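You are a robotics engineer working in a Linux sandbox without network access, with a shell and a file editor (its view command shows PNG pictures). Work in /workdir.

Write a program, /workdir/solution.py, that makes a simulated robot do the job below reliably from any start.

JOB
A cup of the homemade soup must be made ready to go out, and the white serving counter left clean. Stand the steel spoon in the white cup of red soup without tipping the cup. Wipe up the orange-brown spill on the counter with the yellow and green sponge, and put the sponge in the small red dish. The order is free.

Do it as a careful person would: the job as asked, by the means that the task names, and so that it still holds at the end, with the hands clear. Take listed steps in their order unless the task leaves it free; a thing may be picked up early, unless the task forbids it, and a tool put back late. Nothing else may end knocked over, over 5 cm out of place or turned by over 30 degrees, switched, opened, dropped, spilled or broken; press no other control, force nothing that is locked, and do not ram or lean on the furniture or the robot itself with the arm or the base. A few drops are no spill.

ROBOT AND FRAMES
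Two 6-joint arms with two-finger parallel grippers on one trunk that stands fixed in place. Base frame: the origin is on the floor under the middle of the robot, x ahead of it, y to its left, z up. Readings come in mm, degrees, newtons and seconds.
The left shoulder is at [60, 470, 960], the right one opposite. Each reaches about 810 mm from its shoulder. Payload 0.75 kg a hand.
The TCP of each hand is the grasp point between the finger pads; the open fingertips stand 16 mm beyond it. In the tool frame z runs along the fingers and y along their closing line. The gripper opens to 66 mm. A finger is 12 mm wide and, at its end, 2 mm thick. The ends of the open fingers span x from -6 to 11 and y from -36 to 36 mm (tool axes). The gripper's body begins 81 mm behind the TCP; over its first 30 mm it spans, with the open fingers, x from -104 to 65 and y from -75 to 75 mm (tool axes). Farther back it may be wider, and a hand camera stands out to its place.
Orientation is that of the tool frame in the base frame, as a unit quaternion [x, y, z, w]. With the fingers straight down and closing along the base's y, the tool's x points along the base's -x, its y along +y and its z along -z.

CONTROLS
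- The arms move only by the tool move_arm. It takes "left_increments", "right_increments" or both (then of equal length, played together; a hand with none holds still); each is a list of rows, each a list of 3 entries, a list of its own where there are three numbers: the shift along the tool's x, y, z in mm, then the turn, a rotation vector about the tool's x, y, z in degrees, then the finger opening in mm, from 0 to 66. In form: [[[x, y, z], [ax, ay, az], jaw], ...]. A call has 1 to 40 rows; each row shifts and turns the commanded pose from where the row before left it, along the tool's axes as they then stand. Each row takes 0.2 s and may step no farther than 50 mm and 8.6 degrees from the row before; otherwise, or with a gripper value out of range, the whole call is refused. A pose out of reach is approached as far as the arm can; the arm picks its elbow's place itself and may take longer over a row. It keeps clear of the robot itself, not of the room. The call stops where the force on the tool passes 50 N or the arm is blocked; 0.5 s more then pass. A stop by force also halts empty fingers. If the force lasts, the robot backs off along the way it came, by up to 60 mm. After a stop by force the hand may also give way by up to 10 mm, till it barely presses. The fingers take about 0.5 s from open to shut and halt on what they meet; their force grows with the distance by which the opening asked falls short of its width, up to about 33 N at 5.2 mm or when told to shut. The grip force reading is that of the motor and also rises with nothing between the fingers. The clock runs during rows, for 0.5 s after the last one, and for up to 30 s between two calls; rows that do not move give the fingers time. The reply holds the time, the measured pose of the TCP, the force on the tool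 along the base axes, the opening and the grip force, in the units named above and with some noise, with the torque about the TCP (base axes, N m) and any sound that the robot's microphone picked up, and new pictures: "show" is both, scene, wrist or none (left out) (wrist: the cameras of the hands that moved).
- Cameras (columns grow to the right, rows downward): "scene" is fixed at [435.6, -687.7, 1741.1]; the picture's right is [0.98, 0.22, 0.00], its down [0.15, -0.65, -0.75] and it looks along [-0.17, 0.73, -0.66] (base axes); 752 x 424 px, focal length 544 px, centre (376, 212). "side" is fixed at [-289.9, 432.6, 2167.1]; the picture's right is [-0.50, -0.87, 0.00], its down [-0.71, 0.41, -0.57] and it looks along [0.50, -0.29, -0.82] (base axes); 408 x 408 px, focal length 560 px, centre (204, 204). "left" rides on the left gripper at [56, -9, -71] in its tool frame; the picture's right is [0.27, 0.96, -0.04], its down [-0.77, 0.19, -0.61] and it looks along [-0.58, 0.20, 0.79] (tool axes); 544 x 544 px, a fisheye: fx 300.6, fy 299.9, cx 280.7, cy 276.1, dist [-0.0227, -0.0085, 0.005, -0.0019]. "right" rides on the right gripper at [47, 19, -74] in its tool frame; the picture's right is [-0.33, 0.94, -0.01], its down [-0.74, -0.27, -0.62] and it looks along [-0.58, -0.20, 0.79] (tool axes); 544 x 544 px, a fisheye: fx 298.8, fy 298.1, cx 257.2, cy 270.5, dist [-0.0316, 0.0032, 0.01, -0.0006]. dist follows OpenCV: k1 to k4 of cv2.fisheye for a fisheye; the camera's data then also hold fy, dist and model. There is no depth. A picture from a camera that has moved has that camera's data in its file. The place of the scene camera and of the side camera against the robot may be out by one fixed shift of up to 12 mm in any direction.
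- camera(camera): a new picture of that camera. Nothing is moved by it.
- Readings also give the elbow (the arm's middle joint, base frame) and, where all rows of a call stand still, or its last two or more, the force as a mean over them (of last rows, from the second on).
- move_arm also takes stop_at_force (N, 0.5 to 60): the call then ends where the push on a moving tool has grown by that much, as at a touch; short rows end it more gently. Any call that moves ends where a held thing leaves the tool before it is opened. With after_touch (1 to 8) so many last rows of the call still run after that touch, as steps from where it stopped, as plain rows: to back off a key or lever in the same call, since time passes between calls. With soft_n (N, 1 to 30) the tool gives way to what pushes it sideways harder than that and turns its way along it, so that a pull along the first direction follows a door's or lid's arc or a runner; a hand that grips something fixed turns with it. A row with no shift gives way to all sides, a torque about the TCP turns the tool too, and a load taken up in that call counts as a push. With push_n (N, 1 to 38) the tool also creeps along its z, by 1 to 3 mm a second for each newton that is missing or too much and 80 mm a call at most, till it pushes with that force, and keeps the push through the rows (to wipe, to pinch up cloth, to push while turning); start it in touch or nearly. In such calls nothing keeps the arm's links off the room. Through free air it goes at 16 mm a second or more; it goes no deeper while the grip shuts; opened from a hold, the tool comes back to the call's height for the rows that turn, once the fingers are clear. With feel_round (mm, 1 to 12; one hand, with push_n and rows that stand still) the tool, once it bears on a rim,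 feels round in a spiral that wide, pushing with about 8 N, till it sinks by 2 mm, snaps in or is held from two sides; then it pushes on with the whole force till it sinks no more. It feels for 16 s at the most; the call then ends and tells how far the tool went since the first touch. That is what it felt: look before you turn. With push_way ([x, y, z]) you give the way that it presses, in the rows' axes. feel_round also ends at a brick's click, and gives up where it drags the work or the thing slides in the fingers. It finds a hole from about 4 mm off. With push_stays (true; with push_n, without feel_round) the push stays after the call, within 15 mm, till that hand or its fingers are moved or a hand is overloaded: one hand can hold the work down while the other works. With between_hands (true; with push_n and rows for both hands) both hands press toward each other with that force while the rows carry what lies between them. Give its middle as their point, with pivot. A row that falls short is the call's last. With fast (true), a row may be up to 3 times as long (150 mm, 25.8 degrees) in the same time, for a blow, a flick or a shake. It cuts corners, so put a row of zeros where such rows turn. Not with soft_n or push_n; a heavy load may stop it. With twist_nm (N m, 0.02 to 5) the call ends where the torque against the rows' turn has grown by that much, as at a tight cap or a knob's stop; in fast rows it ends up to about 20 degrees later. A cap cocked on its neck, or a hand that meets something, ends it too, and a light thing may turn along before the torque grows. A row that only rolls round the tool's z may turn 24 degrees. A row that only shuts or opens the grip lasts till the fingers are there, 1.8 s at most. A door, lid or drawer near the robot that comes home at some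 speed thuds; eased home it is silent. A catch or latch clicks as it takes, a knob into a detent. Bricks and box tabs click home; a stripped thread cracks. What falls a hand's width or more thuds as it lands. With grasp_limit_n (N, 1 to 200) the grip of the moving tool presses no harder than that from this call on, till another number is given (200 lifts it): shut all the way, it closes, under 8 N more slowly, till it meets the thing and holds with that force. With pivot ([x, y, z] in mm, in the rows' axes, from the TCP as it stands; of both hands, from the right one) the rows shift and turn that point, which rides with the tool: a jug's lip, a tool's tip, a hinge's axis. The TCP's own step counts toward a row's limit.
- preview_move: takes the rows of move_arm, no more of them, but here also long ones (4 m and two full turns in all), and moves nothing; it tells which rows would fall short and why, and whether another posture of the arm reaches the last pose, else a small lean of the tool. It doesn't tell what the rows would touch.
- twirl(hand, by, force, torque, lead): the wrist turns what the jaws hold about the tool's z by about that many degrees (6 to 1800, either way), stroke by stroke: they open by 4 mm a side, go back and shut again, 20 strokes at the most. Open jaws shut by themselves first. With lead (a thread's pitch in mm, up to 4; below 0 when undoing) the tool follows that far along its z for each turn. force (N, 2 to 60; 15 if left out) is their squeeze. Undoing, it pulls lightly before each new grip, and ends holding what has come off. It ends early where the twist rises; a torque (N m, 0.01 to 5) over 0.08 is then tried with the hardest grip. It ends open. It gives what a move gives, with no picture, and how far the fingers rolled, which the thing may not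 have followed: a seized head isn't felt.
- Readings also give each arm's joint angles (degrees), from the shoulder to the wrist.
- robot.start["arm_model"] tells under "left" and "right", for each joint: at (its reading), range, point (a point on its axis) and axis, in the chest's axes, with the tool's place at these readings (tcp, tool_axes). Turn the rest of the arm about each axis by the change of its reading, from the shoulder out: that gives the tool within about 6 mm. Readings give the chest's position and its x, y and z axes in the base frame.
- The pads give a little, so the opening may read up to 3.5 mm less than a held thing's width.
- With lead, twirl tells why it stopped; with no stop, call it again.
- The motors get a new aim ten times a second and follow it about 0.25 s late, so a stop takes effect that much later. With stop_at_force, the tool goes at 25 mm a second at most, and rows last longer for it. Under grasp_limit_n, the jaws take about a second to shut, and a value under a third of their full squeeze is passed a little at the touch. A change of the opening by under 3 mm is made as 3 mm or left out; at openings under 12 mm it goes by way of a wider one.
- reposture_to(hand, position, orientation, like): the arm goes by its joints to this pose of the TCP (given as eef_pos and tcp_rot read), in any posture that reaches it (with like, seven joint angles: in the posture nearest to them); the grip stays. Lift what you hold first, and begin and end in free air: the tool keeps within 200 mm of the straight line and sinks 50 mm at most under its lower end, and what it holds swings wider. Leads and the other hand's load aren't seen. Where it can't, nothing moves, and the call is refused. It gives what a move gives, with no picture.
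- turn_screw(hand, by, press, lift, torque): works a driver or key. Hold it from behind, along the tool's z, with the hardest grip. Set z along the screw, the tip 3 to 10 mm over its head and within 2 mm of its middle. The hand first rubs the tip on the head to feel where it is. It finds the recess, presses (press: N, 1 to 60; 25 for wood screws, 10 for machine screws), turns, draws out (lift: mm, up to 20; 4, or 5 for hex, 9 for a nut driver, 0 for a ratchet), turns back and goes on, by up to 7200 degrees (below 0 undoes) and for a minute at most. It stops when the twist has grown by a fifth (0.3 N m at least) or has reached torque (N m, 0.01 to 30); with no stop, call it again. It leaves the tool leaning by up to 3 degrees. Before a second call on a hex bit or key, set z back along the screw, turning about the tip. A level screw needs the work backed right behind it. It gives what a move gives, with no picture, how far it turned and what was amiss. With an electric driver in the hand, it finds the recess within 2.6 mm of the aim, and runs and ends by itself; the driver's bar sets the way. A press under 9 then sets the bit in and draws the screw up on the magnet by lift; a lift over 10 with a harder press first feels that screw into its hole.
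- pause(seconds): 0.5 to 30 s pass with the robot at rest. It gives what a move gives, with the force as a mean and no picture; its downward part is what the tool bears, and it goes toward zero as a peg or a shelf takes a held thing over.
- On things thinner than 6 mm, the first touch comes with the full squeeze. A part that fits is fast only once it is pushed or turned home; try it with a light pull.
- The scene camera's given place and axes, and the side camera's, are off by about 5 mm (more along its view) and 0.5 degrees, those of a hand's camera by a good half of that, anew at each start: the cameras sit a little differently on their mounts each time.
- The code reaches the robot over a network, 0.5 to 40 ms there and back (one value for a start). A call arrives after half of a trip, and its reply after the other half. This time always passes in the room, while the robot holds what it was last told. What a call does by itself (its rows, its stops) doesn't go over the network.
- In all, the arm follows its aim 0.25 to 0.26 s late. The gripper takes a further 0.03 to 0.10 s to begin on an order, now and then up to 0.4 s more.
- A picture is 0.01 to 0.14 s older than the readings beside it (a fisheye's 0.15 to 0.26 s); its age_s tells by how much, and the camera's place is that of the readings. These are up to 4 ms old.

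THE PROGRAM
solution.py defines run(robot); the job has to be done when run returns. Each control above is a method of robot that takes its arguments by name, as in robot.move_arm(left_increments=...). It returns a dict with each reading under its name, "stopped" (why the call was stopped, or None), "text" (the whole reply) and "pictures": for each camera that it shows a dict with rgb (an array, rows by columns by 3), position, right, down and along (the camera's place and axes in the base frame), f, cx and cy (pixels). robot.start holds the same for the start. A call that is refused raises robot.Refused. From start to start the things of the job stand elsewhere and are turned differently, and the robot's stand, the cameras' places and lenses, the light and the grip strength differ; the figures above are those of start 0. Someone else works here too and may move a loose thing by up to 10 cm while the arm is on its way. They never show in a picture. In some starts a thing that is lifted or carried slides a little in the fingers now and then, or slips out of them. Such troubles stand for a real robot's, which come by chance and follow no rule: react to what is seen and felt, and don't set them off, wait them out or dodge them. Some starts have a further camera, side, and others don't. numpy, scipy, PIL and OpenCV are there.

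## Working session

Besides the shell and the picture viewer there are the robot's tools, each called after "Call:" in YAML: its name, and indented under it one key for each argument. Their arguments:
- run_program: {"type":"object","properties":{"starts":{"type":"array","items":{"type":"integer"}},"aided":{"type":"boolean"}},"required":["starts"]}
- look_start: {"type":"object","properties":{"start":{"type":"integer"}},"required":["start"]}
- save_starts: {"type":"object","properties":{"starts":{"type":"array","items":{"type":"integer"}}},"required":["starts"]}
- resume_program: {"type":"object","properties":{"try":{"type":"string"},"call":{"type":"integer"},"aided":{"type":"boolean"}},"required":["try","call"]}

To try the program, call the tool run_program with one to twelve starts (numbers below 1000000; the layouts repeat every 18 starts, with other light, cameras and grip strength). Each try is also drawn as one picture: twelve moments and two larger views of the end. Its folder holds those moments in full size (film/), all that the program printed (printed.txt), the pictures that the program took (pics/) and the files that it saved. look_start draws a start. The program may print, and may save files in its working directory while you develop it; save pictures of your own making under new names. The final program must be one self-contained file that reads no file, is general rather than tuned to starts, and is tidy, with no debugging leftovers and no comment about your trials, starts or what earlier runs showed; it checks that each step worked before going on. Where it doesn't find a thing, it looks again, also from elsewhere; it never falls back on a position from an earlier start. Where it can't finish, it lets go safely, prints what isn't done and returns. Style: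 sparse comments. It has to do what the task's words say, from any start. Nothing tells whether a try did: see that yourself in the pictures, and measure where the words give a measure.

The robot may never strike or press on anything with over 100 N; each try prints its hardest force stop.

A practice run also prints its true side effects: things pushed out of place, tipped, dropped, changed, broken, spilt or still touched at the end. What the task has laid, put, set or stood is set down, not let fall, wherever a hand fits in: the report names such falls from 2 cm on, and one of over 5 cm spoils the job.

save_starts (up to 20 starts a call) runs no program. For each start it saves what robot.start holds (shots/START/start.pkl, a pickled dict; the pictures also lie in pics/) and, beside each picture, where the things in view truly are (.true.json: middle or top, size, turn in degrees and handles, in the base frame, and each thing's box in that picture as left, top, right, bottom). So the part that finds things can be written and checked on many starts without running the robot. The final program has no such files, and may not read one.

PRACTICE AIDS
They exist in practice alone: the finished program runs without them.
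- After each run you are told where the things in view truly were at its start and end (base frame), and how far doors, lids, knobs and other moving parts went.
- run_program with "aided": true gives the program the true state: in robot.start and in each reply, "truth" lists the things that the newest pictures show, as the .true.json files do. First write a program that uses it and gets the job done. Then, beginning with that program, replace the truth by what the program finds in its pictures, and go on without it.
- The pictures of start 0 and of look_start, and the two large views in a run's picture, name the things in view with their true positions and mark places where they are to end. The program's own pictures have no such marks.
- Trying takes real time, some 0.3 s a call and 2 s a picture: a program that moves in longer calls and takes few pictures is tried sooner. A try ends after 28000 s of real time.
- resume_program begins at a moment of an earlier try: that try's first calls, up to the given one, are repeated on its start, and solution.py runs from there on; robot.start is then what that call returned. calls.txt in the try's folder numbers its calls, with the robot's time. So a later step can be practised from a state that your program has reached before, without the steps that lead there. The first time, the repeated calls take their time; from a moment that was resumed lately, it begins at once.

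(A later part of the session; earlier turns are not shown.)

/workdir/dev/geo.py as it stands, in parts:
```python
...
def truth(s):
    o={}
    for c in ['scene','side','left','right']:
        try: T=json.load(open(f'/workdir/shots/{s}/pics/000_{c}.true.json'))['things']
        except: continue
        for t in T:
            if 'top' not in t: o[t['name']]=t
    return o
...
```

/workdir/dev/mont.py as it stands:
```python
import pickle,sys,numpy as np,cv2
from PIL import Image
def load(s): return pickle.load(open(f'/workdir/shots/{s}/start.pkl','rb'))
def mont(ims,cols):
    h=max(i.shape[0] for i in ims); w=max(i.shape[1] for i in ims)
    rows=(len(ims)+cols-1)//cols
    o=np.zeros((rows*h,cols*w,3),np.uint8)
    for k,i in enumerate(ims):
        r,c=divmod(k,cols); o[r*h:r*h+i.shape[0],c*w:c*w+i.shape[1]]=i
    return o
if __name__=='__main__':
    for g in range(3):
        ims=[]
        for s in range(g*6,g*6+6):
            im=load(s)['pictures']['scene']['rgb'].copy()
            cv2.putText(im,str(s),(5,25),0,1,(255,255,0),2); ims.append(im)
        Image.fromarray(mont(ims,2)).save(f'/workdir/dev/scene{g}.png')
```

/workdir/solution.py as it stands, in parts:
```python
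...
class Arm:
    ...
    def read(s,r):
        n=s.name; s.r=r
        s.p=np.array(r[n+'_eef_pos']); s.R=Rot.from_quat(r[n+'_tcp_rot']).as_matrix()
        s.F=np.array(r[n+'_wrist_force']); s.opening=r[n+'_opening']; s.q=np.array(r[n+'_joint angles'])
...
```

View /workdir/dev/a.png

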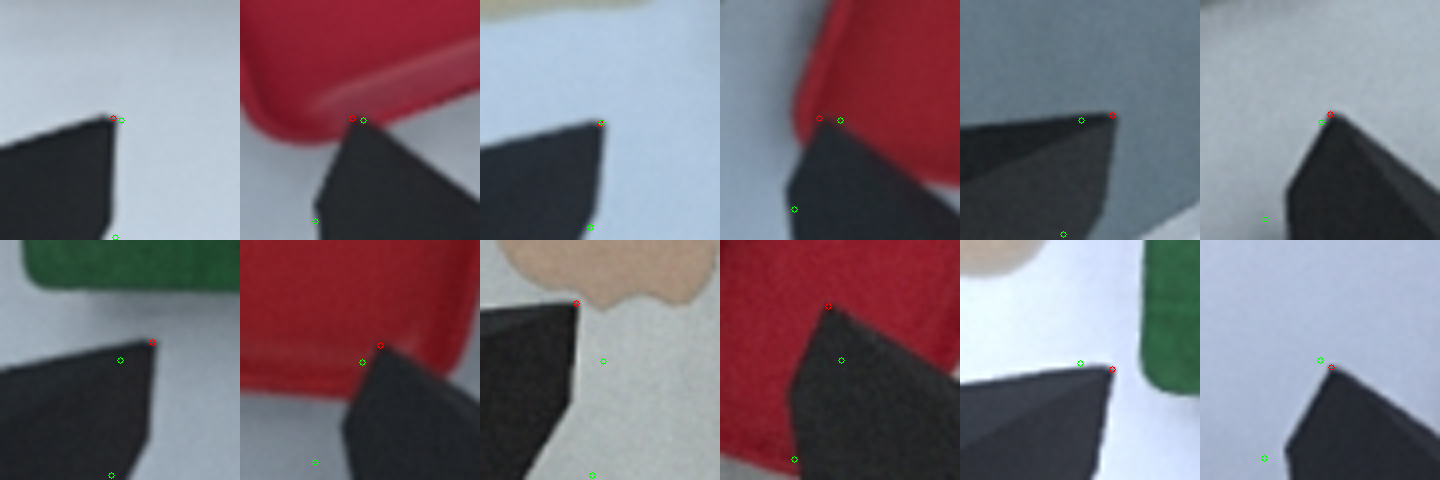

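```bash
cd /workdir; mkdir -p src; cat > src/10_core.py <<'E'
"""Wipe the spill, put the sponge in the red dish and stand the spoon in the cup of soup.

Lengths are in mm, angles in degrees, places in the base frame unless a name says otherwise.
"""
from dataclasses import dataclass, replace

import cv2
import numpy as np
from scipy import ndimage
from scipy.optimize import least_squares
from scipy.spatial.transform import Rotation

UP = np.array([0.0, 0.0, 1.0])
TIP = 16.0          # fingertips beyond the TCP
PAD_X = 2.5         # middle of the fingertips along the tool's x
OPEN = 66.0


class Trouble(Exception):
    """A step did not work."""


# ---------------------------------------------------------------- geometry

def turn(vector):
    return Rotation.from_rotvec(np.array(vector, float), degrees=True).as_matrix()


def turn_of(matrix):
    return Rotation.from_matrix(matrix).as_rotvec(degrees=True)


def norm(v):
    return float(np.linalg.norm(v))


def unit(v):
    return np.asarray(v, float) / max(norm(v), 1e-9)


def wrap(angle, period=360.0):
    return (angle + period / 2) % period - period / 2


def heading(yaw):
    return np.array([np.cos(np.radians(yaw)), np.sin(np.radians(yaw)), 0.0])


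def yaw_of(v):
    return float(np.degrees(np.arctan2(v[1], v[0])))


def at_height(p, z):
    return np.array([p[0], p[1], z], float)


def apart(a, b):
    return norm(np.asarray(a)[:2] - np.asarray(b)[:2])


def facing(yaw, pitch=0.0):
    """Fingers down and the hand camera looking toward yaw; pitch swings the fingers that way."""
    return turn([0, 0, yaw]) @ turn([0, 180 - pitch, 0])


class View:
    """A picture and its camera; a hand's view follows that hand's latest calibration."""

    def __init__(self, picture, arm=None):
        self.data, self.arm = picture, arm
        self.rgb = cv2.GaussianBlur(np.asarray(picture["rgb"], np.float32), (0, 0), 0.8)
        self.place = np.array(picture["position"], float)
        self.axes = np.array([picture[k] for k in ("right", "down", "along")], float).T
        if arm:
            self.p, self.R, self.opening = arm.p.copy(), arm.R_read.copy(), arm.opening
            self.place, self.axes = self.R.T @ (self.place - self.p), self.R.T @ self.axes

    def pose(self, tilt=None):
        if not self.arm:
            return self.place, self.axes
        R = turn(self.arm.tilt if tilt is None else tilt) @ self.R
        return self.p + R @ (self.place + self.arm.mount), R @ self.axes

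    def _bend(self, theta):
        return 1 + sum(k * theta ** (2 * i + 2) for i, k in enumerate(self.data["dist"]))

    def rays(self, pixels):
        """Unit rays in the camera's own axes."""
        d = self.data
        xy = (np.atleast_2d(pixels) - [d["cx"], d["cy"]]) / [d["f"], d.get("fy", d["f"])]
        r = np.maximum(np.hypot(*xy.T), 1e-9)
        theta = np.arctan(r)
        if "dist" in d:
            for _ in range(8):
                theta = r / self._bend(theta)
        return np.c_[xy * (np.sin(theta) / r)[:, None], np.cos(theta)]

    def project(self, points):
        origin, axes = self.pose()
        d, q = self.data, (np.atleast_2d(points) - origin) @ axes
        r = np.maximum(np.hypot(q[:, 0], q[:, 1]), 1e-9)
        theta = np.minimum(np.arctan2(r, q[:, 2]), 1.4)
        size = theta * self._bend(theta) if "dist" in d else np.tan(theta)
        return q[:, :2] * (size / r)[:, None] * [d["f"], d.get("fy", d["f"])] + [d["cx"], d["cy"]]

    def on_plane(self, pixels, z):
        origin, axes = self.pose()
        rays = self.rays(pixels) @ axes.T
        return origin + rays * ((z - origin[2]) / np.minimum(rays[:, 2], -0.02))[:, None]

    def shows(self, pixels, margin=3):
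        h, w = self.rgb.shape[:2]
        u, v = np.atleast_2d(pixels).T
        inside = (u >= margin) & (u < w - margin) & (v >= margin) & (v < h - margin)
        if "dist" in self.data:
            inside &= np.hypot(u - self.data["cx"], v - self.data["cy"]) < self.data["f"] * 0.98 - margin
        return inside


# ---------------------------------------------------------------- arms

class Arm:
    """One arm. Orientations given to it are true ones: the reading turned by the fitted tilt."""

    def __init__(self, robot, name):
        self.robot, self.name = robot, name
        model = robot.start["arm_model"][name]
        joints = np.array(model["point"], float)
        self.shoulder = joints[1] + robot.start["chest position"]
        upper, fore = joints[3] - joints[1], joints[5] - joints[3]
        self.links = norm(upper), norm(fore), norm(model["tcp"] - joints[5])
        self.crook = np.degrees(np.arccos(unit(upper) @ unit(fore))) - model["at"][3]
        self.limits = np.delete(np.array(model["range"], float), 2, axis=0)
        self.tilt, self.mount, self.calibrated = np.zeros(3), np.zeros(3), False
        self._read(robot.start)
        self.p_aim, self.R_aim, self.jaw = self.p.copy(), self.R_read.copy(), OPEN

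    def _read(self, reply):
        self.reply = reply
        self.p = np.array(reply[self.name + "_eef_pos"], float)
        self.R_read = Rotation.from_quat(reply[self.name + "_tcp_rot"]).as_matrix()
        self.opening = float(reply[self.name + "_opening"])
        self.grip = float(reply[self.name + "_finger_force"])

    @property
    def R(self):
        return turn(self.tilt) @ self.R_read

    def joints(self, p, R):
        """Joint angles for a pose, elbow up and wrist unflipped; None where it is too far."""
        upper, fore, hand = self.links
        wrist = p - R[:, 2] * hand - self.shoulder
        d = norm(wrist)
        if not 120 < d < upper + fore - 1:
            return None
        line = np.degrees(np.arccos(wrist[2] / d))
        first = line - np.degrees(np.arccos((upper ** 2 + d ** 2 - fore ** 2) / (2 * upper * d)))
        second = line + np.degrees(np.arccos((fore ** 2 + d ** 2 - upper ** 2) / (2 * fore * d)))
        W = (turn([0, 0, yaw_of(wrist)]) @ turn([0, second, 0])).T @ R
        return np.array([yaw_of(wrist), first + self.crook, second - first - self.crook, yaw_of(W[:, 2]),
                         np.degrees(np.arccos(np.clip(W[2, 2], -1, 1))), yaw_of([-W[2, 0], W[2, 1]])])

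    def margin(self, p, R):
        """Degrees left to the nearest joint limit, straight elbow or straight wrist."""
        q = self.joints(p, R)
        if q is None:
            return -90.0
        return min((q - self.limits[:, 0]).min(), (self.limits[:, 1] - q).min(),
                   q[2] + self.crook - 10, q[4] - 10)

    def play(self, poses, step=30.0, swing=7.0, rest=0):
        """Send the aim through the given (position, read orientation) poses."""
        rows, aims = [], []
        p0, R0 = self.p_aim, self.R_aim
        for p, R in poses:
            w = turn_of(R0.T @ R)
            n = max(1, int(np.ceil(max(norm(p - p0) / step, norm(w) / swing))))
            shift = (p - p0) / n
            for _ in range(n):
                rows.append([(R0.T @ shift).tolist(), (w / n).tolist(), self.jaw])
                p0, R0 = p0 + shift, R0 @ turn(w / n)
                aims.append((p0, R0))
        rows += [[[0, 0, 0], [0, 0, 0], self.jaw]] * rest
        aims += [(p0, R0)] * rest
        for i in range(0, len(rows), 40):
            self._read(self.robot.move_arm(**{self.name + "_increments": rows[i:i + 40]}))
            if self.reply["stopped"]:
                self.p_aim, self.R_aim = self.p.copy(), self.R_read.copy()
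                raise Trouble(self.reply["stopped"])
            self.p_aim, self.R_aim = aims[i:i + 40][-1]

    def move(self, p, R=None, **pace):
        self.play([(np.asarray(p, float), self.R_aim if R is None else turn(-self.tilt) @ R)], **pace)

    def shift(self, by, **pace):
        self.move(self.p_aim + by, **pace)

    def nudge(self, p, R, **pace):
        """Move the aim by what the reading lacks of a pose, which makes up for sag and friction."""
        self.play([(self.p_aim + p - self.p, turn(-self.tilt) @ R @ self.R_read.T @ self.R_aim)], **pace)

    def settle(self, p, R, within=1.0, tries=4):
        for _ in range(tries):
            if norm((p - self.p) * [1, 1, 0.5]) < within and norm(turn_of(R @ self.R.T)) < 1.0:
                return
            self.nudge(p, R, step=10, rest=1)

    def set_jaw(self, jaw, rest=4):
        self.jaw = float(jaw)
        self.play([], rest=rest)

    def look(self):
        """A picture from the hand once the arm has come to rest."""
        for _ in range(4):
            before = self.p
            self.play([], rest=1)
            if norm(self.p - before) < 1.0:
                break
        return View(self.robot.camera(camera=self.name)["pictures"][self.name], self)

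E
cat > src/20_fit.py <<'E'

# ---------------------------------------------------------------- measuring with a hand camera

@dataclass
class Shape:
    """A level rectangle with rounded corners; a disc if it has no corner radius of its own."""
    centre: np.ndarray
    yaw: float
    length: float
    width: float
    corner: float = None

    def distance(self, points):
        d = np.atleast_2d(points) - self.centre
        if self.corner is None:
            return np.hypot(d[:, 0], d[:, 1]) - self.length / 2
        a = np.abs(d @ heading(self.yaw)) - self.length / 2 + self.corner
        b = np.abs(d @ heading(self.yaw + 90)) - self.width / 2 + self.corner
        return np.hypot(np.maximum(a, 0), np.maximum(b, 0)) + np.minimum(np.maximum(a, b), 0) - self.corner


def sample(image, pixels):
    u, v = np.round(pixels).astype(int).T
    return image[np.clip(v, 0, image.shape[0] - 1), np.clip(u, 0, image.shape[1] - 1)]


def balanced(view, around):
    """The picture in units of the counter's white, which is taken from rings around a place."""
    ring = np.array([around + heading(a) * r for a in range(0, 360, 6) for r in (70, 90, 110, 130)])
    pixels = view.project(ring)
    colours = sample(view.rgb, pixels[view.shows(pixels)])
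    if len(colours) < 20:
        colours = view.rgb[::8, ::8].reshape(-1, 3)
    light = colours.min(axis=1)
    return view.rgb / np.maximum(np.median(colours[light >= 0.85 * np.percentile(light, 90)], axis=0), 1)


def greenness(image):
    return image[..., 1] - np.maximum(image[..., 0], image[..., 2])


def redness(image):
    return image[..., 0] - np.maximum(image[..., 1], image[..., 2])


def blobs(mask, least):
    count, labels, stats, _ = cv2.connectedComponentsWithStats(mask.astype(np.uint8))
    return [labels == i for i in range(1, count) if stats[i, cv2.CC_STAT_AREA] >= least]


def border(mask):
    contours = cv2.findContours(mask.astype(np.uint8), cv2.RETR_EXTERNAL, cv2.CHAIN_APPROX_NONE)[0]
    return max(contours, key=len)[:, 0].astype(float)


def outward(contour):
    along = np.roll(contour, -3, axis=0) - np.roll(contour, 3, axis=0)
    return np.c_[-along[:, 1], along[:, 0]] / np.maximum(np.hypot(*along.T), 1e-6)[:, None]


def free_edge(view, image, mask):
    """The part of a blob's outline that neither a finger nor the picture's edge cuts off."""
    contour = border(mask)
    normal = outward(contour)
    beyond = np.minimum(*(sample(image, contour + k * normal).max(axis=1) for k in (3, 6)))
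    return (contour + 0.5 * normal)[(beyond > 0.4) & view.shows(contour, 8)]


def calibrate(arm, view):
    """Find where the camera sits on the hand from the corners of the two fingertips."""
    origin, axes = view.place, view.axes
    R, normal, target = turn(arm.tilt) @ view.R, np.zeros((3, 3)), np.zeros(3)
    sights = []
    for side in (-1, 1):
        corner = np.array([7.5, side * (view.opening / 2 + 0.8), TIP])
        pixel, ahead = view.project(view.p + (corner + arm.mount + [[0, 0, 0], [2, 0, 2]]) @ R.T)
        u, v = np.round(pixel).astype(int) - 36
        patch = cv2.resize(view.rgb[v:v + 72, u:u + 72].max(axis=2), None, fx=4, fy=4,
                           interpolation=cv2.INTER_CUBIC)
        dark, light = np.percentile(patch, [4, 65])
        parts = blobs(patch < (dark + light) / 2, 1500)
        if light < 2 * dark or len(parts) != 1 or parts[0][:8].any():
            return False
        points = np.argwhere(parts[0])[:, ::-1]
        found = (points[np.argmax(points @ (ahead - pixel))] + 0.5) / 4 - 0.5 + [u, v]
        ray = axes @ view.rays(found)[0]
        across = np.eye(3) - np.outer(ray, ray)
        normal, target = normal + across, target + across @ (corner - origin)
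        sights.append((across, corner - origin))
    mount = np.linalg.solve(normal, target)
    if norm(mount) > 12 or max(norm(across @ (to - mount)) for across, to in sights) > 0.8:
        return False
    arm.mount, arm.calibrated = mount, True
    return True


def fit_shape(arm, sightings, guess, size, size_doubt=0.04):
    """Fit a shape and the hand's tilt to outlines, given as (view, pixels), the newest last."""
    rays = [view.rays(pixels[np.linspace(0, len(pixels) - 1, 70).astype(int)]) for view, pixels in sightings]
    tilt = arm.tilt

    def shape_of(x):
        return replace(guess, centre=x[:3], yaw=x[3], length=x[4], width=x[5])

    def misses(x):
        out = []
        for (view, _), ray, play in zip(sightings, rays, np.r_[x[9:], np.zeros(6)].reshape(-1, 6)):
            origin, axes = view.pose(x[6:9] + 0.3 * play[3:])
            origin, ray = origin + 0.8 * play[:3], ray @ axes.T
            reach = (x[2] - origin[2]) / np.minimum(ray[:, 2], -0.02)
            out.append(shape_of(x).distance(origin + ray * reach[:, None]) * view.data["f"] / reach)
        return out

    def residuals(x):
        miss = np.concatenate(misses(x))
        return np.r_[0.4 * miss / (1 + miss ** 2 / 2) ** 0.3, (x[4:6] / size - 1) / size_doubt,
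                     (x[6:9] - tilt) / [3, 3, 1.5], (x[2] - guess.centre[2]) / 25, (x[3] - guess.yaw) / 90, x[9:]]

    x = np.r_[guess.centre, guess.yaw, size, tilt, np.zeros(6 * len(sightings) - 6)]
    x = least_squares(residuals, x, max_nfev=60).x
    return shape_of(x), x[6:9], max(float(np.percentile(np.abs(m), 75)) for m in misses(x))

E
cat > dev/wrap.py <<'E'


# ======== development wrapper
import pickle as _pk
np.set_printoptions(precision=1, suppress=True, linewidth=200)
_run = run
class _Spy:
    def __init__(s, robot):
        s._r, s.start, s.Refused, s.log, s.truth = robot, robot.start, robot.Refused, [('start', {}, robot.start)], {}
        s._t(robot.start)
    def _t(s, r):
        for t in r.get('truth') or []:
            if 'top' not in t: s.truth[t['name']] = t
    def __getattr__(s, n):
        f = getattr(s._r, n)
        def g(**k):
            r = f(**k); s.log.append((n, k, r)); s._t(r)
            if r.get('stopped'): print('  [call %d stopped: %s]' % (len(s.log) - 1, r['stopped']))
            for l in r['text'].split('\n'):
                if any(w in l for w in ('sound', 'heard', 'short', 'reach')): print('  [call %d: %s]' % (len(s.log) - 1, l[:200]))
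            return r
        return g
def run(robot):
    global SPY
    SPY = _Spy(robot)
    try: _run(SPY)
    finally: _pk.dump(SPY.log, open('log.pkl', 'wb'))
E
cat > dev/e2.py <<'E'
def tsp(robot,tag,a):
    robot.camera(camera='scene'); t=robot.truth['sponge']
    print(tag,len(robot.log)-1,'p',a.p,'e',a.p-a.p_aim,'o',a.opening,'g',a.grip,'F',a.reply[a.name+'_wrist_force'],'| sp',t['centre'],t['top_z'])
def sight(a,s):
    v=a.look(); im=balanced(v,s.centre-UP*32); g=greenness(im)
    m=min(blobs(g>0.07,1000),key=lambda m:apart(v.on_plane(border(m).mean(0),s.centre[2])[0],s.centre))
    m=max(blobs((g>np.median(g[m])/2)&ndimage.binary_dilation(m,iterations=4),500),key=np.sum)
    return v,free_edge(v,im,m)
def run(robot):
    a=Arm(robot,'left'); t=robot.truth['sponge']; C=np.array(t['corners'])
    e=max([C[1]-C[0],C[2]-C[1]],key=lambda e:norm(e[:2]))
    s=Shape(at_height(t['centre'],t['top_z']),yaw_of(e),96,66,8); print(s)
    rad=yaw_of(s.centre-a.shoulder); s.yaw=rad+wrap(s.yaw-rad,180)
    a.move(s.centre+UP*150+[30,-50,0],facing(0)); print('cal',calibrate(a,a.look()),a.mount)
    S=[]
    for h,b,l in [(140,50,30),(80,0,-15),(45,0,0),(26,0,0)]:
        p=s.centre+UP*h-heading(s.yaw)*b+heading(s.yaw+90)*l
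        a.move(p,facing(s.yaw)) if h>50 else a.settle(p,facing(s.yaw))
        S.append(sight(a,s)); s,a.tilt,err=fit_shape(a,S,s,np.array([96.,66])); print(s,a.tilt,round(err,2))
    R=facing(s.yaw)
    for h in (21,18,15,12,9,5,0,-4):
        a.nudge(s.centre+UP*h,R,rest=1); print('  lat',(a.p-s.centre)@R[:,1]); tsp(robot,h,a)
    a.look()
    for j in (60,54,48,40,32):
        a.set_jaw(j); tsp(robot,j,a)
    a.look()
    a.shift(UP*50,step=10); tsp(robot,'lift',a); a.look(); print(robot.truth['sponge'])
    a.settle(s.centre-UP*3,R); tsp(robot,'down',a)
    a.set_jaw(66); tsp(robot,'open',a)
    a.shift(UP*50,step=10); tsp(robot,'lift',a); a.look()
E
cat src/10_core.py src/20_fit.py dev/e2.py dev/wrap.py > solution.py
cat > dev/show.py <<'E'
import sys,pickle,glob,numpy as np,cv2
from PIL import Image
from mont import mont
# show.py RUN cam size cols [calls...]
d=glob.glob(f'/workdir/runs/{int(sys.argv[1]):03d}_*')[0]; L=pickle.load(open(d+'/log.pkl','rb'))
cams=sys.argv[2].split(','); size=float(sys.argv[3]); cols=int(sys.argv[4]); sel=sys.argv[5:]
P=[(i,r['pictures'][c]['rgb']) for i,(n,k,r) in enumerate(L) for c in cams if c in (r.get('pictures') or {})]
print([i for i,_ in P])
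if sel and ':' in sel[0]: P=eval(f'P[{sel[0]}]')
elif sel: P=[p for p in P if str(p[0]) in sel]
ims=[]
for i,im in P:
    im=cv2.resize(np.array(im),None,fx=size,fy=size,interpolation=cv2.INTER_AREA); cv2.putText(im,str(i),(3,18),0,.6,(255,255,0),2); ims.append(im)
Image.fromarray(mont(ims,cols)).save('/workdir/dev/a.png')
E
```

```text
(no output)
```

Call:
run_program:
  starts: [1]
  aided: true

```text
start 1: the program crashed; ended at 28 s after 40 calls; force stops 0; side effects: sponge is still touched; sponge was laid on the spill, not wiped over it; picture: runs/003_start1/film.png
truly, at the start (base frame, mm): soup spoon middle [305.0, -89.0, 988.0], turned -89.0 degrees; soup cup top [438.0, -44.0, 985.0], turned -125.0 degrees; sponge middle [320.0, 225.0, 996.0]; sponge dish top [328.0, 361.0, 983.0], turned 94.0 degrees; red sponge dish middle [328.0, 361.0, 986.0], turned 94.0 degrees; soup cup middle [438.0, -44.0, 1014.0], turned -125.0 degrees
truly, at the end (base frame, mm): soup spoon middle [305.0, -89.0, 988.0], turned -89.0 degrees; soup cup top [438.0, -44.0, 985.0], turned -125.0 degrees; sponge middle [321.0, 225.0, 998.0]; sponge dish top [328.0, 361.0, 983.0], turned 94.0 degrees; red sponge dish middle [328.0, 361.0, 986.0], turned 94.0 degrees; soup cup middle [438.0, -44.0, 1014.0], turned -125.0 degrees
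ner=8) [ 4.3 -2.2 -1.8] 0.61
Shape(centre=array([ 314.9,  229.1, 1012.9]), yaw=np.float64(-87.63125640750228), length=np.float64(95.29154011991716), width=np.float64(64.75037999452806), corner=8) [ 2.4 -3.8 -3.2] 0.63
Shape(centre=array([ 315.7,  229. , 1013.5]), yaw=np.float64(-88.41826778085603), length=np.float64(95.28652531577201), width=np.float64(64.56725383893009), corner=8) [ 2.  -4.4 -4.1] 0.69
  lat -0.03695081706908025
21 21 p [ 315.7  227.7 1034.9] e [-0.7 -0.6  5.3] o 66.0 g 0.1 F [-0.9, 0.2, 3.8] | sp [320.0, 225.0, 996.0] 1012.0
  lat 0.19609649067898352
18 23 p [ 315.9  228.9 1031.4] e [-0.5 -0.7  5.2] o 66.0 g 0.1 F [-3.6, 1.8, 1.8] | sp [320.0, 225.0, 996.0] 1012.0
  lat 0.29605838733605555
15 25 p [ 316.   228.9 1029.7] e [-0.3 -0.7  6.4] o 66.0 g 0.0 F [1.0, -2.0, 7.1] | sp [320.0, 225.0, 996.0] 1012.0
  lat 0.001693283103892047
12 27 p [ 315.7  229.1 1025.5] e [-0.3 -0.6  6.4] o 66.0 g 0.0 F [2.5, -0.9, 7.2] | sp [320.0, 225.0, 996.0] 1012.0
  lat 0.49874247351964063
9 29 p [ 316.2  229.  1020.5] e [ 0.2 -0.5  4.4] o 66.0 g 0.1 F [2.8, -1.7, 6.0] | sp [320.0, 225.0, 996.0] 1014.0
  lat 0.3098598516835456
5 31 p [ 316.   229.4 1018.7] e [ 0.5 -0.1  4.6] o 66.0 g 0.0 F [5.3, -3.2, 8.2] | sp [320.0, 225.0, 996.0] 1014.0
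  lat 0.5931837844377169
0 33 p [ 316.3  228.8 1014.9] e [ 1.1 -0.2  6. ] o 66.0 g 0.1 F [2.7, -1.6, 8.4] | sp [321.0, 225.0, 997.0] 1017.0
  lat 0.6042249559157084
-4 35 p [ 316.3  229.2 1011.9] e [ 1.7 -0.   8.4] o 66.0 g 0.1 F [2.2, 0.2, 9.5] | sp [321.0, 225.0, 998.0] 1019.0
60 39 p [ 316.4  229.  1011.1] e [ 1.8 -0.2  7.6] o 58.4 g 2.5 F [1.4, 0.9, 8.2] | sp [321.0, 225.0, 998.0] 1019.0
  [call 40 stopped: stopped in row 1 (left hand): the held thing left the tool; the commanded pose is now the measured one]
Traceback (most recent call last):
  File "solution.py", line 398, in run
    try: _run(SPY)
         ~~~~^^^^^
  File "solution.py", line 367, in run
    a.set_jaw(j); tsp(robot,j,a)
    ~~~~~~~~~^^^
  File "solution.py", line 210, in set_jaw
    self.play([], rest=rest)
    ~~~~~~~~~^^^^^^^^^^^^^^^
  File "solution.py", line 189, in play
    raise Trouble(self.reply["stopped"])
<run_path>.Trouble: stopped in row 1 (left hand): the held thing left the tool; the commanded pose is now the measured one
```

```bash
cd /workdir/dev; head -4 ../runs/003*/printed.txt | sed 's/np.float64//g' | cut -c1-170; python3 show.py 3 left 0.7 3
```

```text
Shape(centre=array([ 320.,  225., 1012.]), yaw=91.86767883943418, length=96, width=66, corner=8)
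cal True [ 1.8  0.6 -0.3]
Shape(centre=array([ 313.6,  223.4, 1013.6]), yaw=(-85.51755956782564), length=(97.07031950787423), width=(65.24217678905539), corner=8) [ 1.2 -2.  -0. ] 0.47
Shape(centre=array([ 312.1,  232.9, 1010.6]), yaw=(-86.66174879669794), length=(95.12866701457666), width=(65.52176308085886), corner=8) [ 4.3 -2.2 -1.8] 0.61
[0, 3, 7, 10, 15, 19, 37]
```

View /workdir/dev/a.png

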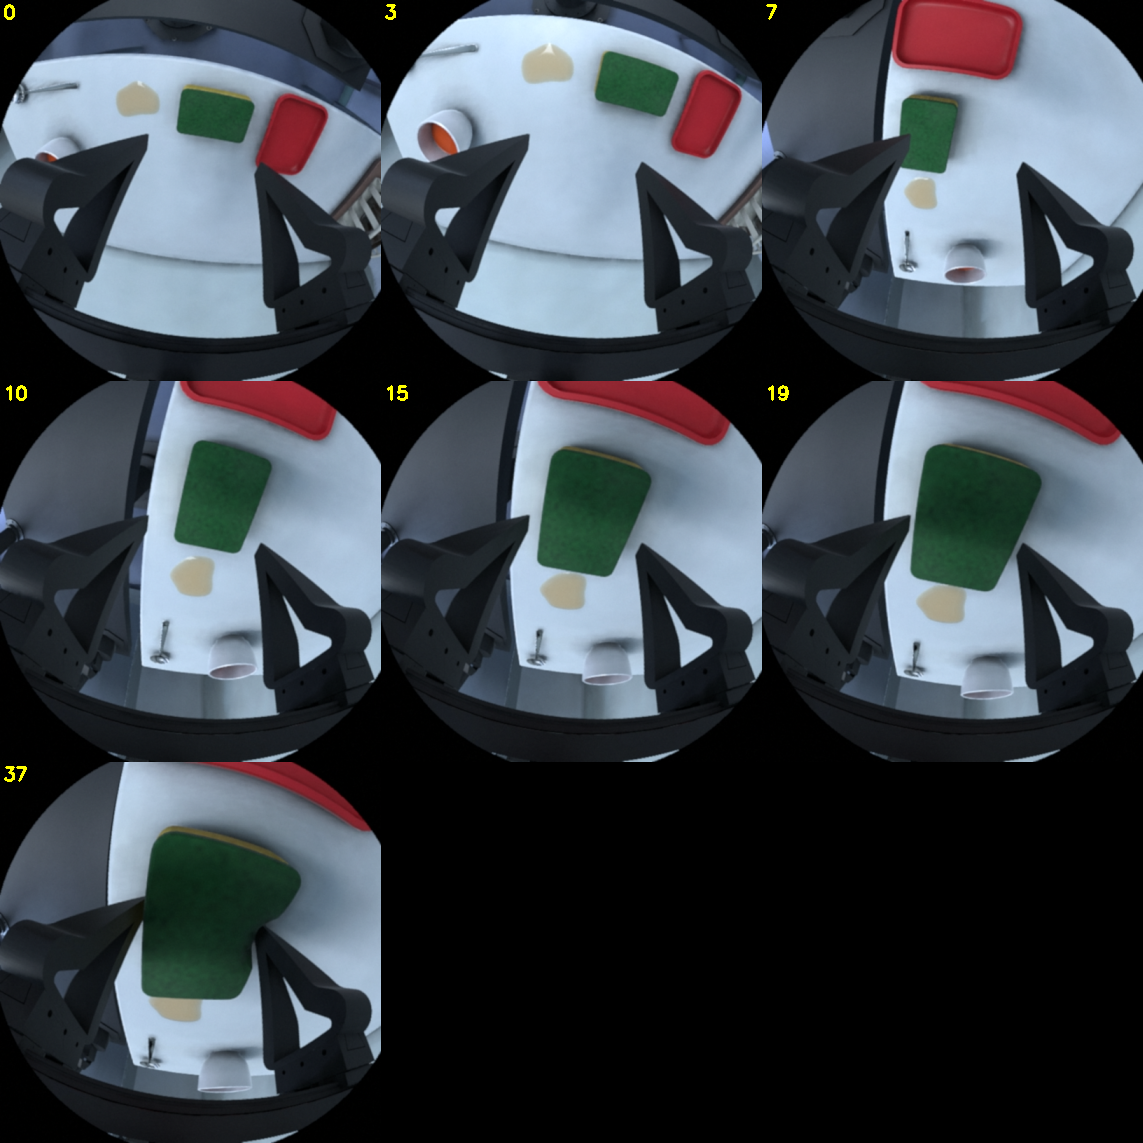

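```bash
cd /workdir; python3 - <<'E'
s=open('dev/e2.py').read()
i=s.index("    R=facing(s.yaw)\n")
s=s[:i]+'''    R=facing(s.yaw); y=R[:,1]*np.sign(R[0,1]+0.3*R[1,1]); ax=np.cross(y,UP)
    def pose(roll,lat,depth):
        Q=turn(ax*roll); tip=s.centre+y*(lat-33.5)-UP*depth
        return tip+Q@(y*33.5+UP*TIP),Q@R
    def rep(tag):
        A=a.p+a.R@[0,-33.5*np.sign(y@R[:,1]),TIP]-s.centre; B=a.p+a.R@[0,33.5*np.sign(y@R[:,1]),TIP]-s.centre
        print('  A',np.array([A@y,A[2]]),'B',np.array([B@y,B[2]]),end=' '); tsp(robot,tag,a)
    a.settle(*pose(16,-7,-5)); rep('over')
    a.settle(*pose(16,-7,14),within=1.5); rep('beside')
    for k in [(16,3,14),(13,5,14),(10,7,14),(7,9,14),(4,10,15),(0,11,17)]:
        a.nudge(*pose(*k),step=4,rest=1); rep(k)
        if k[0] in(16,7,0): a.look()
    try:
        for j in (60,50,40,30):
            a.set_jaw(j); tsp(robot,j,a)
        a.look(); p=a.p.copy()
        a.shift(UP*50,step=10); tsp(robot,'lift',a); a.look(); print(robot.truth['sponge'])
        a.settle(p,R); tsp(robot,'down',a)
        a.set_jaw(66); tsp(robot,'open',a)
        a.shift(UP*50,step=10); tsp(robot,'lift',a); a.look()
    except Trouble: a.look()
'''
s=s.replace("print(s,a.tilt,round(err,2))","print(s.centre,np.array([s.yaw,s.length,s.width]),a.tilt,round(err,2))").replace("'p',a.p,'e',a.p-a.p_aim,","").replace(""",'F',a.reply[a.name+'_wrist_force']""","")
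open('dev/e3.py','w').write(s)
E
cat src/10_core.py src/20_fit.py dev/e3.py dev/wrap.py > solution.py
```

```text
(no output)
```

Call:
run_program:
  starts: [1]
  aided: true

```text
start 1: the program ran to its end; ended at 36 s after 49 calls; force stops 0; side effects: sponge is still touched; sponge was laid on the spill, not wiped over it; picture: runs/004_start1/film.png
truly, at the start (base frame, mm): soup spoon middle [305.0, -89.0, 988.0], turned -89.0 degrees; soup cup top [438.0, -44.0, 985.0], turned -125.0 degrees; sponge middle [320.0, 225.0, 996.0]; sponge dish top [328.0, 361.0, 983.0], turned 94.0 degrees; red sponge dish middle [328.0, 361.0, 986.0], turned 94.0 degrees; soup cup middle [438.0, -44.0, 1014.0], turned -125.0 degrees
truly, at the end (base frame, mm): soup spoon middle [305.0, -89.0, 988.0], turned -89.0 degrees; soup cup top [438.0, -44.0, 985.0], turned -125.0 degrees; sponge middle [330.0, 224.0, 996.0]; sponge dish top [328.0, 361.0, 983.0], turned 94.0 degrees; red sponge dish middle [328.0, 361.0, 986.0], turned 94.0 degrees; soup cup middle [438.0, -44.0, 1014.0], turned -125.0 degrees
Shape(centre=array([ 320.,  225., 1012.]), yaw=91.86767883943418, length=96, width=66, corner=8)
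cal True [ 1.8  0.6 -0.3]
[ 313.1  223.3 1014.1] [-85.5  97.   65.2] [ 1.1 -1.7 -0. ] 0.46
[ 312.5  232.8 1010.6] [-86.8  95.3  65.4] [ 4.1 -2.3 -2. ] 0.64
[ 315.6  229.  1012.6] [-87.9  95.5  64.8] [ 2.3 -4.1 -3.5] 0.65
[ 315.6  228.7 1013.8] [-88.7  95.3  64.3] [ 1.8 -4.4 -4.5] 0.73
  A [-40.6   5.7] B [23.7 24.6] over 21 o 66.0 g 0.1 | sp [320.0, 225.0, 996.0] 1012.0
  A [-40.4 -12.7] B [24.  6.] beside 26 o 66.0 g 0.0 | sp [320.0, 225.0, 996.0] 1012.0
  A [-32.4 -18.6] B [32.2 -0.7] (16, 3, 14) 28 o 66.0 g 0.0 | sp [320.0, 225.0, 996.0] 1012.0
  A [-28.1 -14. ] B [37.1  1.3] (13, 5, 14) 32 o 66.0 g 0.0 | sp [325.0, 223.0, 996.0] 1013.0
  A [-26.7 -13.9] B [39.2 -2.1] (10, 7, 14) 34 o 66.0 g 0.0 | sp [326.0, 223.0, 996.0] 1012.0
  A [-24.1 -13.1] B [42.4 -5. ] (7, 9, 14) 36 o 66.0 g 0.0 | sp [328.0, 224.0, 996.0] 1013.0
  A [-23.3 -14.4] B [43.5 -9.7] (4, 10, 15) 40 o 66.0 g 0.0 | sp [328.0, 224.0, 996.0] 1013.0
  A [-22.3 -16.2] B [ 44.7 -16. ] (0, 11, 17) 42 o 66.0 g 0.1 | sp [329.0, 224.0, 995.0] 1014.0
60 46 o 60.4 g 1.5 | sp [330.0, 224.0, 995.0] 1014.0
  [call 47 stopped: stopped in row 4 (left hand): the held thing left the tool; the commanded pose is now the measured one]
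```

```bash
cd /workdir/dev; python3 show.py 4 left 0.6 3 6:
```

```text
[0, 3, 6, 9, 13, 17, 30, 38, 44, 49]
```

View /workdir/dev/a.png

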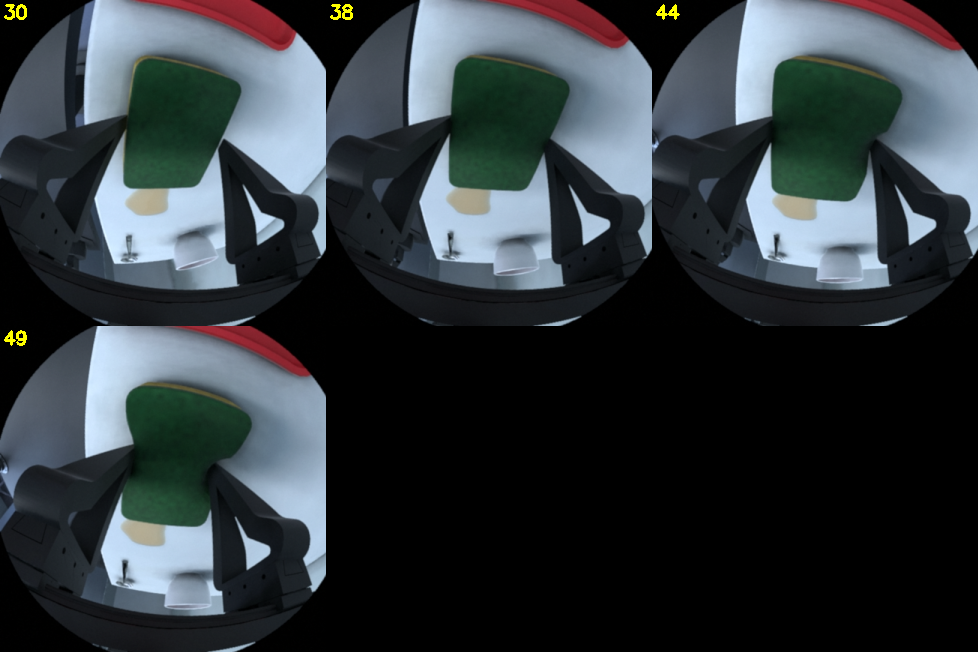

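```bash
cd /workdir; cat > dev/e4.py <<'E'
def tsp(robot,tag,a):
    robot.camera(camera='scene'); t=robot.truth['sponge']
    print(tag,len(robot.log)-1,a.p,'o',a.opening,'g',a.grip,'| sp',t['centre'],t['top_z'])
def run(robot):
    a=Arm(robot,'left'); p=a.p.copy(); R=a.R
    def T(f,*x,**k):
        try: f(*x,**k)
        except Trouble: pass
    T(a.set_jaw,36,6); tsp(robot,36,a); T(a.look)
    T(a.shift,UP*50,step=10); tsp(robot,'lift',a); T(a.look); print(robot.truth['sponge'])
    T(a.settle,p,R); tsp(robot,'down',a)
    T(a.set_jaw,20,6); tsp(robot,20,a); T(a.look)
    T(a.set_jaw,0,6); tsp(robot,0,a); T(a.look)
    T(a.shift,UP*50,step=10); tsp(robot,'lift',a); T(a.look); print(robot.truth['sponge'])
    T(a.settle,p,R); tsp(robot,'down',a)
    T(a.set_jaw,66); tsp(robot,'open',a); T(a.look)
    T(a.shift,UP*50,step=10); tsp(robot,'lift',a); T(a.look)
E
cat src/10_core.py src/20_fit.py dev/e4.py dev/wrap.py > solution.py
```

```text
(no output)
```

Call:
resume_program:
  try: "004_start1"
  call: 44
  aided: true

```text
start 1: the program ran to its end; ended at 64 s after 36 calls; force stops 0; side effects: sponge was laid on the spill, not wiped over it; picture: runs/005_start1/film.png
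truly, at the start (base frame, mm): soup spoon middle [305.0, -89.0, 988.0], turned -89.0 degrees; soup cup top [438.0, -44.0, 985.0], turned -125.0 degrees; sponge middle [320.0, 225.0, 996.0]; sponge dish top [328.0, 361.0, 983.0], turned 94.0 degrees; red sponge dish middle [328.0, 361.0, 986.0], turned 94.0 degrees; soup cup middle [438.0, -44.0, 1014.0], turned -125.0 degrees
truly, at the end (base frame, mm): soup spoon middle [305.0, -89.0, 988.0], turned -89.0 degrees; soup cup top [438.0, -44.0, 985.0], turned -125.0 degrees; sponge middle [333.0, 227.0, 996.0]; sponge dish top [328.0, 361.0, 983.0], turned 94.0 degrees; red sponge dish middle [328.0, 361.0, 986.0], turned 94.0 degrees; soup cup middle [438.0, -44.0, 1014.0], turned -125.0 degrees
  [call 1 stopped: stopped in row 2 (left hand): the held thing left the tool; the commanded pose is now the measured one]
36 2 [ 326.7  227.7 1015.4] o 38.0 g 5.8 | sp [330.0, 224.0, 996.0] 1015.0
  [call 3 stopped: stopped in row 1 (left hand): the held thing left the tool; the commanded pose is now the measured one]
lift 5 [ 326.6  227.4 1059.5] o 37.2 g 0.0 | sp [334.0, 224.0, 996.0] 1012.0
{'name': 'sponge', 'centre': [334.0, 224.0, 996.0], 'corners': [[366.0, 180.0, 982.0], [362.0, 272.0, 982.0], [301.0, 269.0, 997.0], [305.0, 177.0, 982.0]], 'top_z': 1012.0}
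down 12 [ 326.   228.7 1016.2] o 34.4 g 0.8 | sp [333.0, 225.0, 994.0] 1015.0
  [call 13 stopped: stopped in row 2 (left hand): the held thing left the tool; the commanded pose is now the measured one]
20 14 [ 326.1  228.2 1017.4] o 19.2 g 4.1 | sp [332.0, 225.0, 995.0] 1015.0
0 18 [ 326.2  228.3 1017.8] o 0.4 g 2.1 | sp [332.0, 225.0, 995.0] 1015.0
  [call 21 stopped: stopped in row 5 (left hand): the held thing left the tool; the commanded pose is now the measured one]
lift 22 [ 325.2  228.7 1049. ] o 0.0 g 0.0 | sp [330.0, 226.0, 996.0] 1012.0
{'name': 'sponge', 'centre': [330.0, 226.0, 996.0], 'corners': [[363.0, 182.0, 982.0], [358.0, 274.0, 982.0], [296.0, 270.0, 997.0], [302.0, 178.0, 982.0]], 'top_z': 1012.0}
down 28 [ 326.3  228.6 1012.9] o 0.0 g 0.1 | sp [329.0, 226.0, 995.0] 1013.0
open 30 [ 326.3  227.1 1012.2] o 66.0 g 0.1 | sp [317.0, 225.0, 1005.0] 1037.0
lift 34 [ 324.5  228.9 1050.1] o 66.0 g 0.2 | sp [333.0, 227.0, 996.0] 1012.0
```

```bash
cd /workdir/dev; python3 show.py 5 left 0.55 4
```

```text
[0, 7, 16, 20, 24, 32, 36]
```

View /workdir/dev/a.png

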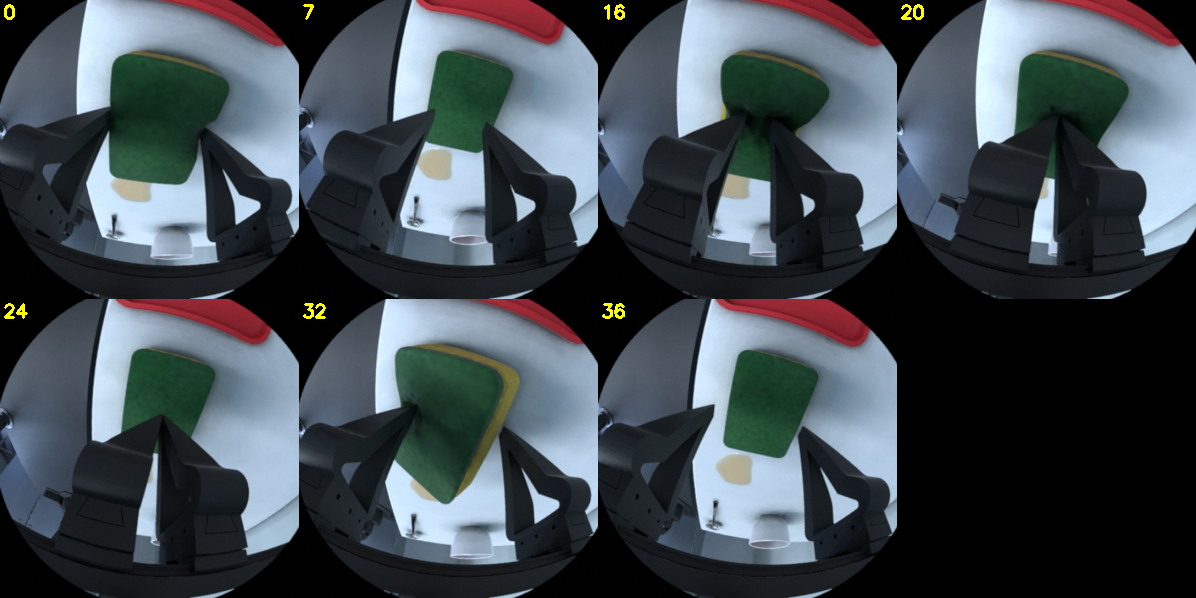

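```bash
cd /workdir; python3 - <<'E'
s=open('src/10_core.py').read()
i=s.index("    def play("); j=s.index("    def move(")
s=s[:i]+'''    def play(self, poses, step=30.0, swing=7.0, rest=0):
        """Send the aim through the given (position, read orientation) poses."""
        aims = stepped((self.p_aim, self.R_aim), poses, step, swing)
        aims += (aims[-1:] or [(self.p_aim, self.R_aim)]) * rest
        while aims:
            rows, p0, R0 = [], self.p_aim, self.R_aim
            for p, R in aims[:40]:
                rows.append([(R0.T @ (p - p0)).tolist(), turn_of(R0.T @ R).tolist(), self.jaw])
                p0, R0 = p, R
            self._read(self.robot.move_arm(**{self.name + "_increments": rows}))
            stopped = self.reply["stopped"]
            if not stopped:
                self.p_aim, self.R_aim, aims = p0, R0, aims[40:]
                continue
            self.p_aim, self.R_aim = self.p.copy(), self.R_read.copy()
            if "left the tool" not in stopped:
                raise Trouble(stopped)
            # Yielding foam gives this stop too, so the pictures decide whether a thing is still held.
            self.slipped = True
            row = re.search(r"row (\\d+)", stopped)
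            aims = stepped((self.p_aim, self.R_aim), aims[max(1, int(row[1])) if row else 1:], 45, 8.4)

'''+s[j:]
s=s.replace('''class View:''','''def stepped(start, poses, step, swing):
    """Poses from start through the given ones, at most step mm and swing degrees apart."""
    out, (p0, R0) = [], start
    for p, R in poses:
        w = turn_of(R0.T @ R)
        n = max(1, int(np.ceil(max(norm(p - p0) / step, norm(w) / swing))))
        out += [(p0 + (p - p0) * i / n, R0 @ turn(w * i / n)) for i in range(1, n + 1)]
        p0, R0 = out[-1]
    return out


class View:''').replace("from dataclasses","import re\nfrom dataclasses").replace("        self._read(robot.start)\n","        self.slipped = False\n        self._read(robot.start)\n")
open('src/10_core.py','w').write(s)
E
cat > dev/e4.py <<'E'
def tsp(robot,tag,a):
    a.look(); t=robot.truth['sponge']
    print(tag,len(robot.log)-1,a.p,'o',a.opening,'g',a.grip,'| sp',t['centre'],t['top_z'])
def run(robot):
    a=Arm(robot,'left'); p=a.p.copy(); R=a.R
    a.settle(p+[20,0,0],R); tsp(robot,'side',a)
    a.settle(p+[20,0,-12],R); tsp(robot,'deep',a)
    a.settle(p+[40,0,-12],R); tsp(robot,'side',a)
    for i in range(2):
        a.shift([0,10,0],step=5);a.shift([0,-10,0],step=5)
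    tsp(robot,'wig',a); p=a.p.copy()
    a.set_jaw(40,6); tsp(robot,40,a)
    a.shift(UP*50,step=10); tsp(robot,'lift',a); print(robot.truth['sponge'])
    a.settle(p,R)
    a.set_jaw(66); tsp(robot,'open',a)
    a.shift(UP*50,step=10); tsp(robot,'lift',a)
E
sed -i "s/print('  \[call %d stopped: %s\]' % (len(s.log) - 1, r\['stopped'\]))/print('  [%d %s]' % (len(s.log) - 1, r['stopped'][11:].split(';')[0]))/" dev/wrap.py
cat src/10_core.py src/20_fit.py dev/e4.py dev/wrap.py > solution.py
```

```text
(no output)
```

Call:
resume_program:
  try: "004_start1"
  call: 44
  aided: true

```text
start 1: the program ran to its end; ended at 61 s after 35 calls; force stops 0; side effects: sponge is still touched; sponge was laid on the spill, not wiped over it; picture: runs/006_start1/film.png
truly, at the start (base frame, mm): soup spoon middle [305.0, -89.0, 988.0], turned -89.0 degrees; soup cup top [438.0, -44.0, 985.0], turned -125.0 degrees; sponge middle [320.0, 225.0, 996.0]; sponge dish top [328.0, 361.0, 983.0], turned 94.0 degrees; red sponge dish middle [328.0, 361.0, 986.0], turned 94.0 degrees; soup cup middle [438.0, -44.0, 1014.0], turned -125.0 degrees
truly, at the end (base frame, mm): soup spoon middle [305.0, -89.0, 988.0], turned -89.0 degrees; soup cup top [438.0, -44.0, 985.0], turned -125.0 degrees; sponge middle [369.0, 227.0, 1042.0]; sponge dish top [328.0, 361.0, 983.0], turned 94.0 degrees; red sponge dish middle [328.0, 361.0, 986.0], turned 94.0 degrees; soup cup middle [438.0, -44.0, 1014.0], turned -125.0 degrees
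side 4 [ 346.7  228.8 1013.5] o 66.0 g 0.1 | sp [349.0, 225.0, 996.0] 1012.0
deep 9 [ 347.5  228.2 1000.3] o 66.0 g 0.0 | sp [350.0, 224.0, 996.0] 1012.0
side 14 [ 367.   227.5 1001.8] o 66.0 g 0.2 | sp [370.0, 224.0, 998.0] 1014.0
wig 20 [367.  230.5 999.6] o 66.0 g 0.0 | sp [370.0, 226.0, 997.0] 1014.0
  [21 row 2 (left hand): the held thing left the tool]
  [22 row 4 (left hand): the held thing left the tool]
40 24 [367.1 228.6 999.9] o 41.2 g 7.6 | sp [370.0, 225.0, 997.0] 1014.0
lift 27 [ 367.1  228.6 1041.2] o 41.2 g 7.8 | sp [370.0, 224.0, 1038.0] 1056.0
{'name': 'sponge', 'centre': [370.0, 224.0, 1038.0], 'corners': [[403.0, 181.0, 1049.0], [399.0, 271.0, 1027.0], [336.0, 267.0, 1026.0], [341.0, 177.0, 1049.0]], 'top_z': 1056.0}
open 32 [367.5 230.2 999.7] o 66.0 g 0.1 | sp [370.0, 226.0, 996.0] 1012.0
lift 35 [ 366.   231.3 1045.9] o 66.0 g 0.0 | sp [369.0, 227.0, 1042.0] 1059.0
```

```bash
cd /workdir/dev; python3 show.py 6 left 0.55 4 1:
```

```text
[0, 4, 9, 14, 20, 24, 27, 32, 35]
```

View /workdir/dev/a.png

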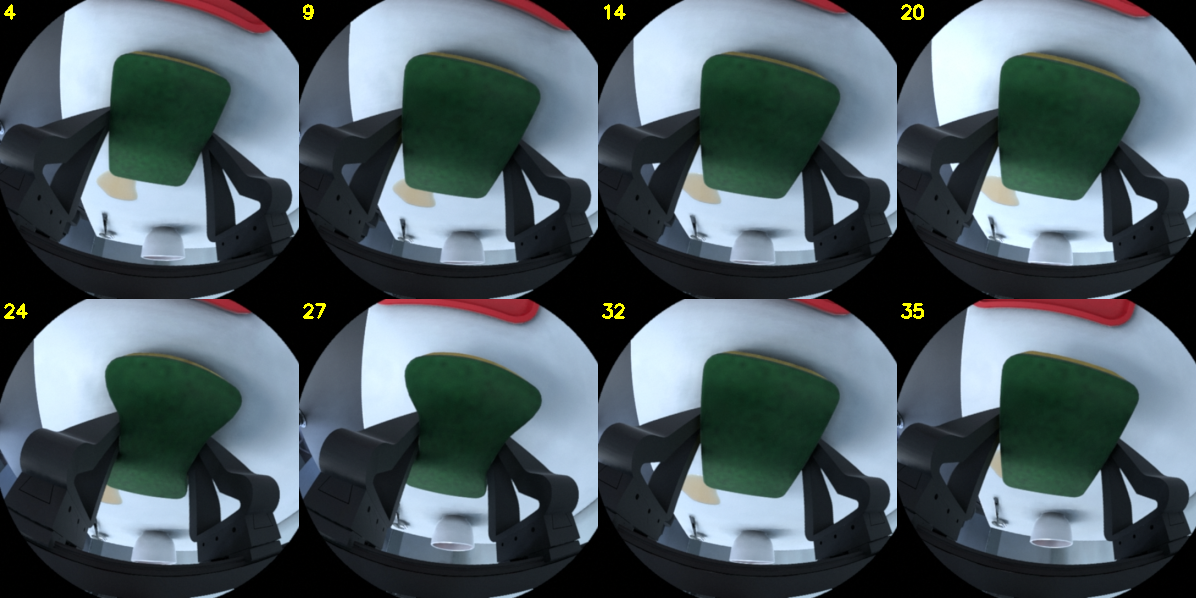

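```bash
cd /workdir; ls . src dev runs; wc -l src/*
```

```text
.:
dev
pics
runs
shots
solution.py
src
start0

dev:
a.png
e1.py
e2.py
e3.py
e4.py
geo.py
kin.py
mont.py
scene0.png
scene1.png
scene2.png
show.py
t1.py
wrap.py
xlib.py

runs:
002_start0
003_start1
004_start1
005_start1
006_start1

src:
10_core.py
20_fit.py
  234 src/10_core.py
  122 src/20_fit.py
  356 total
```

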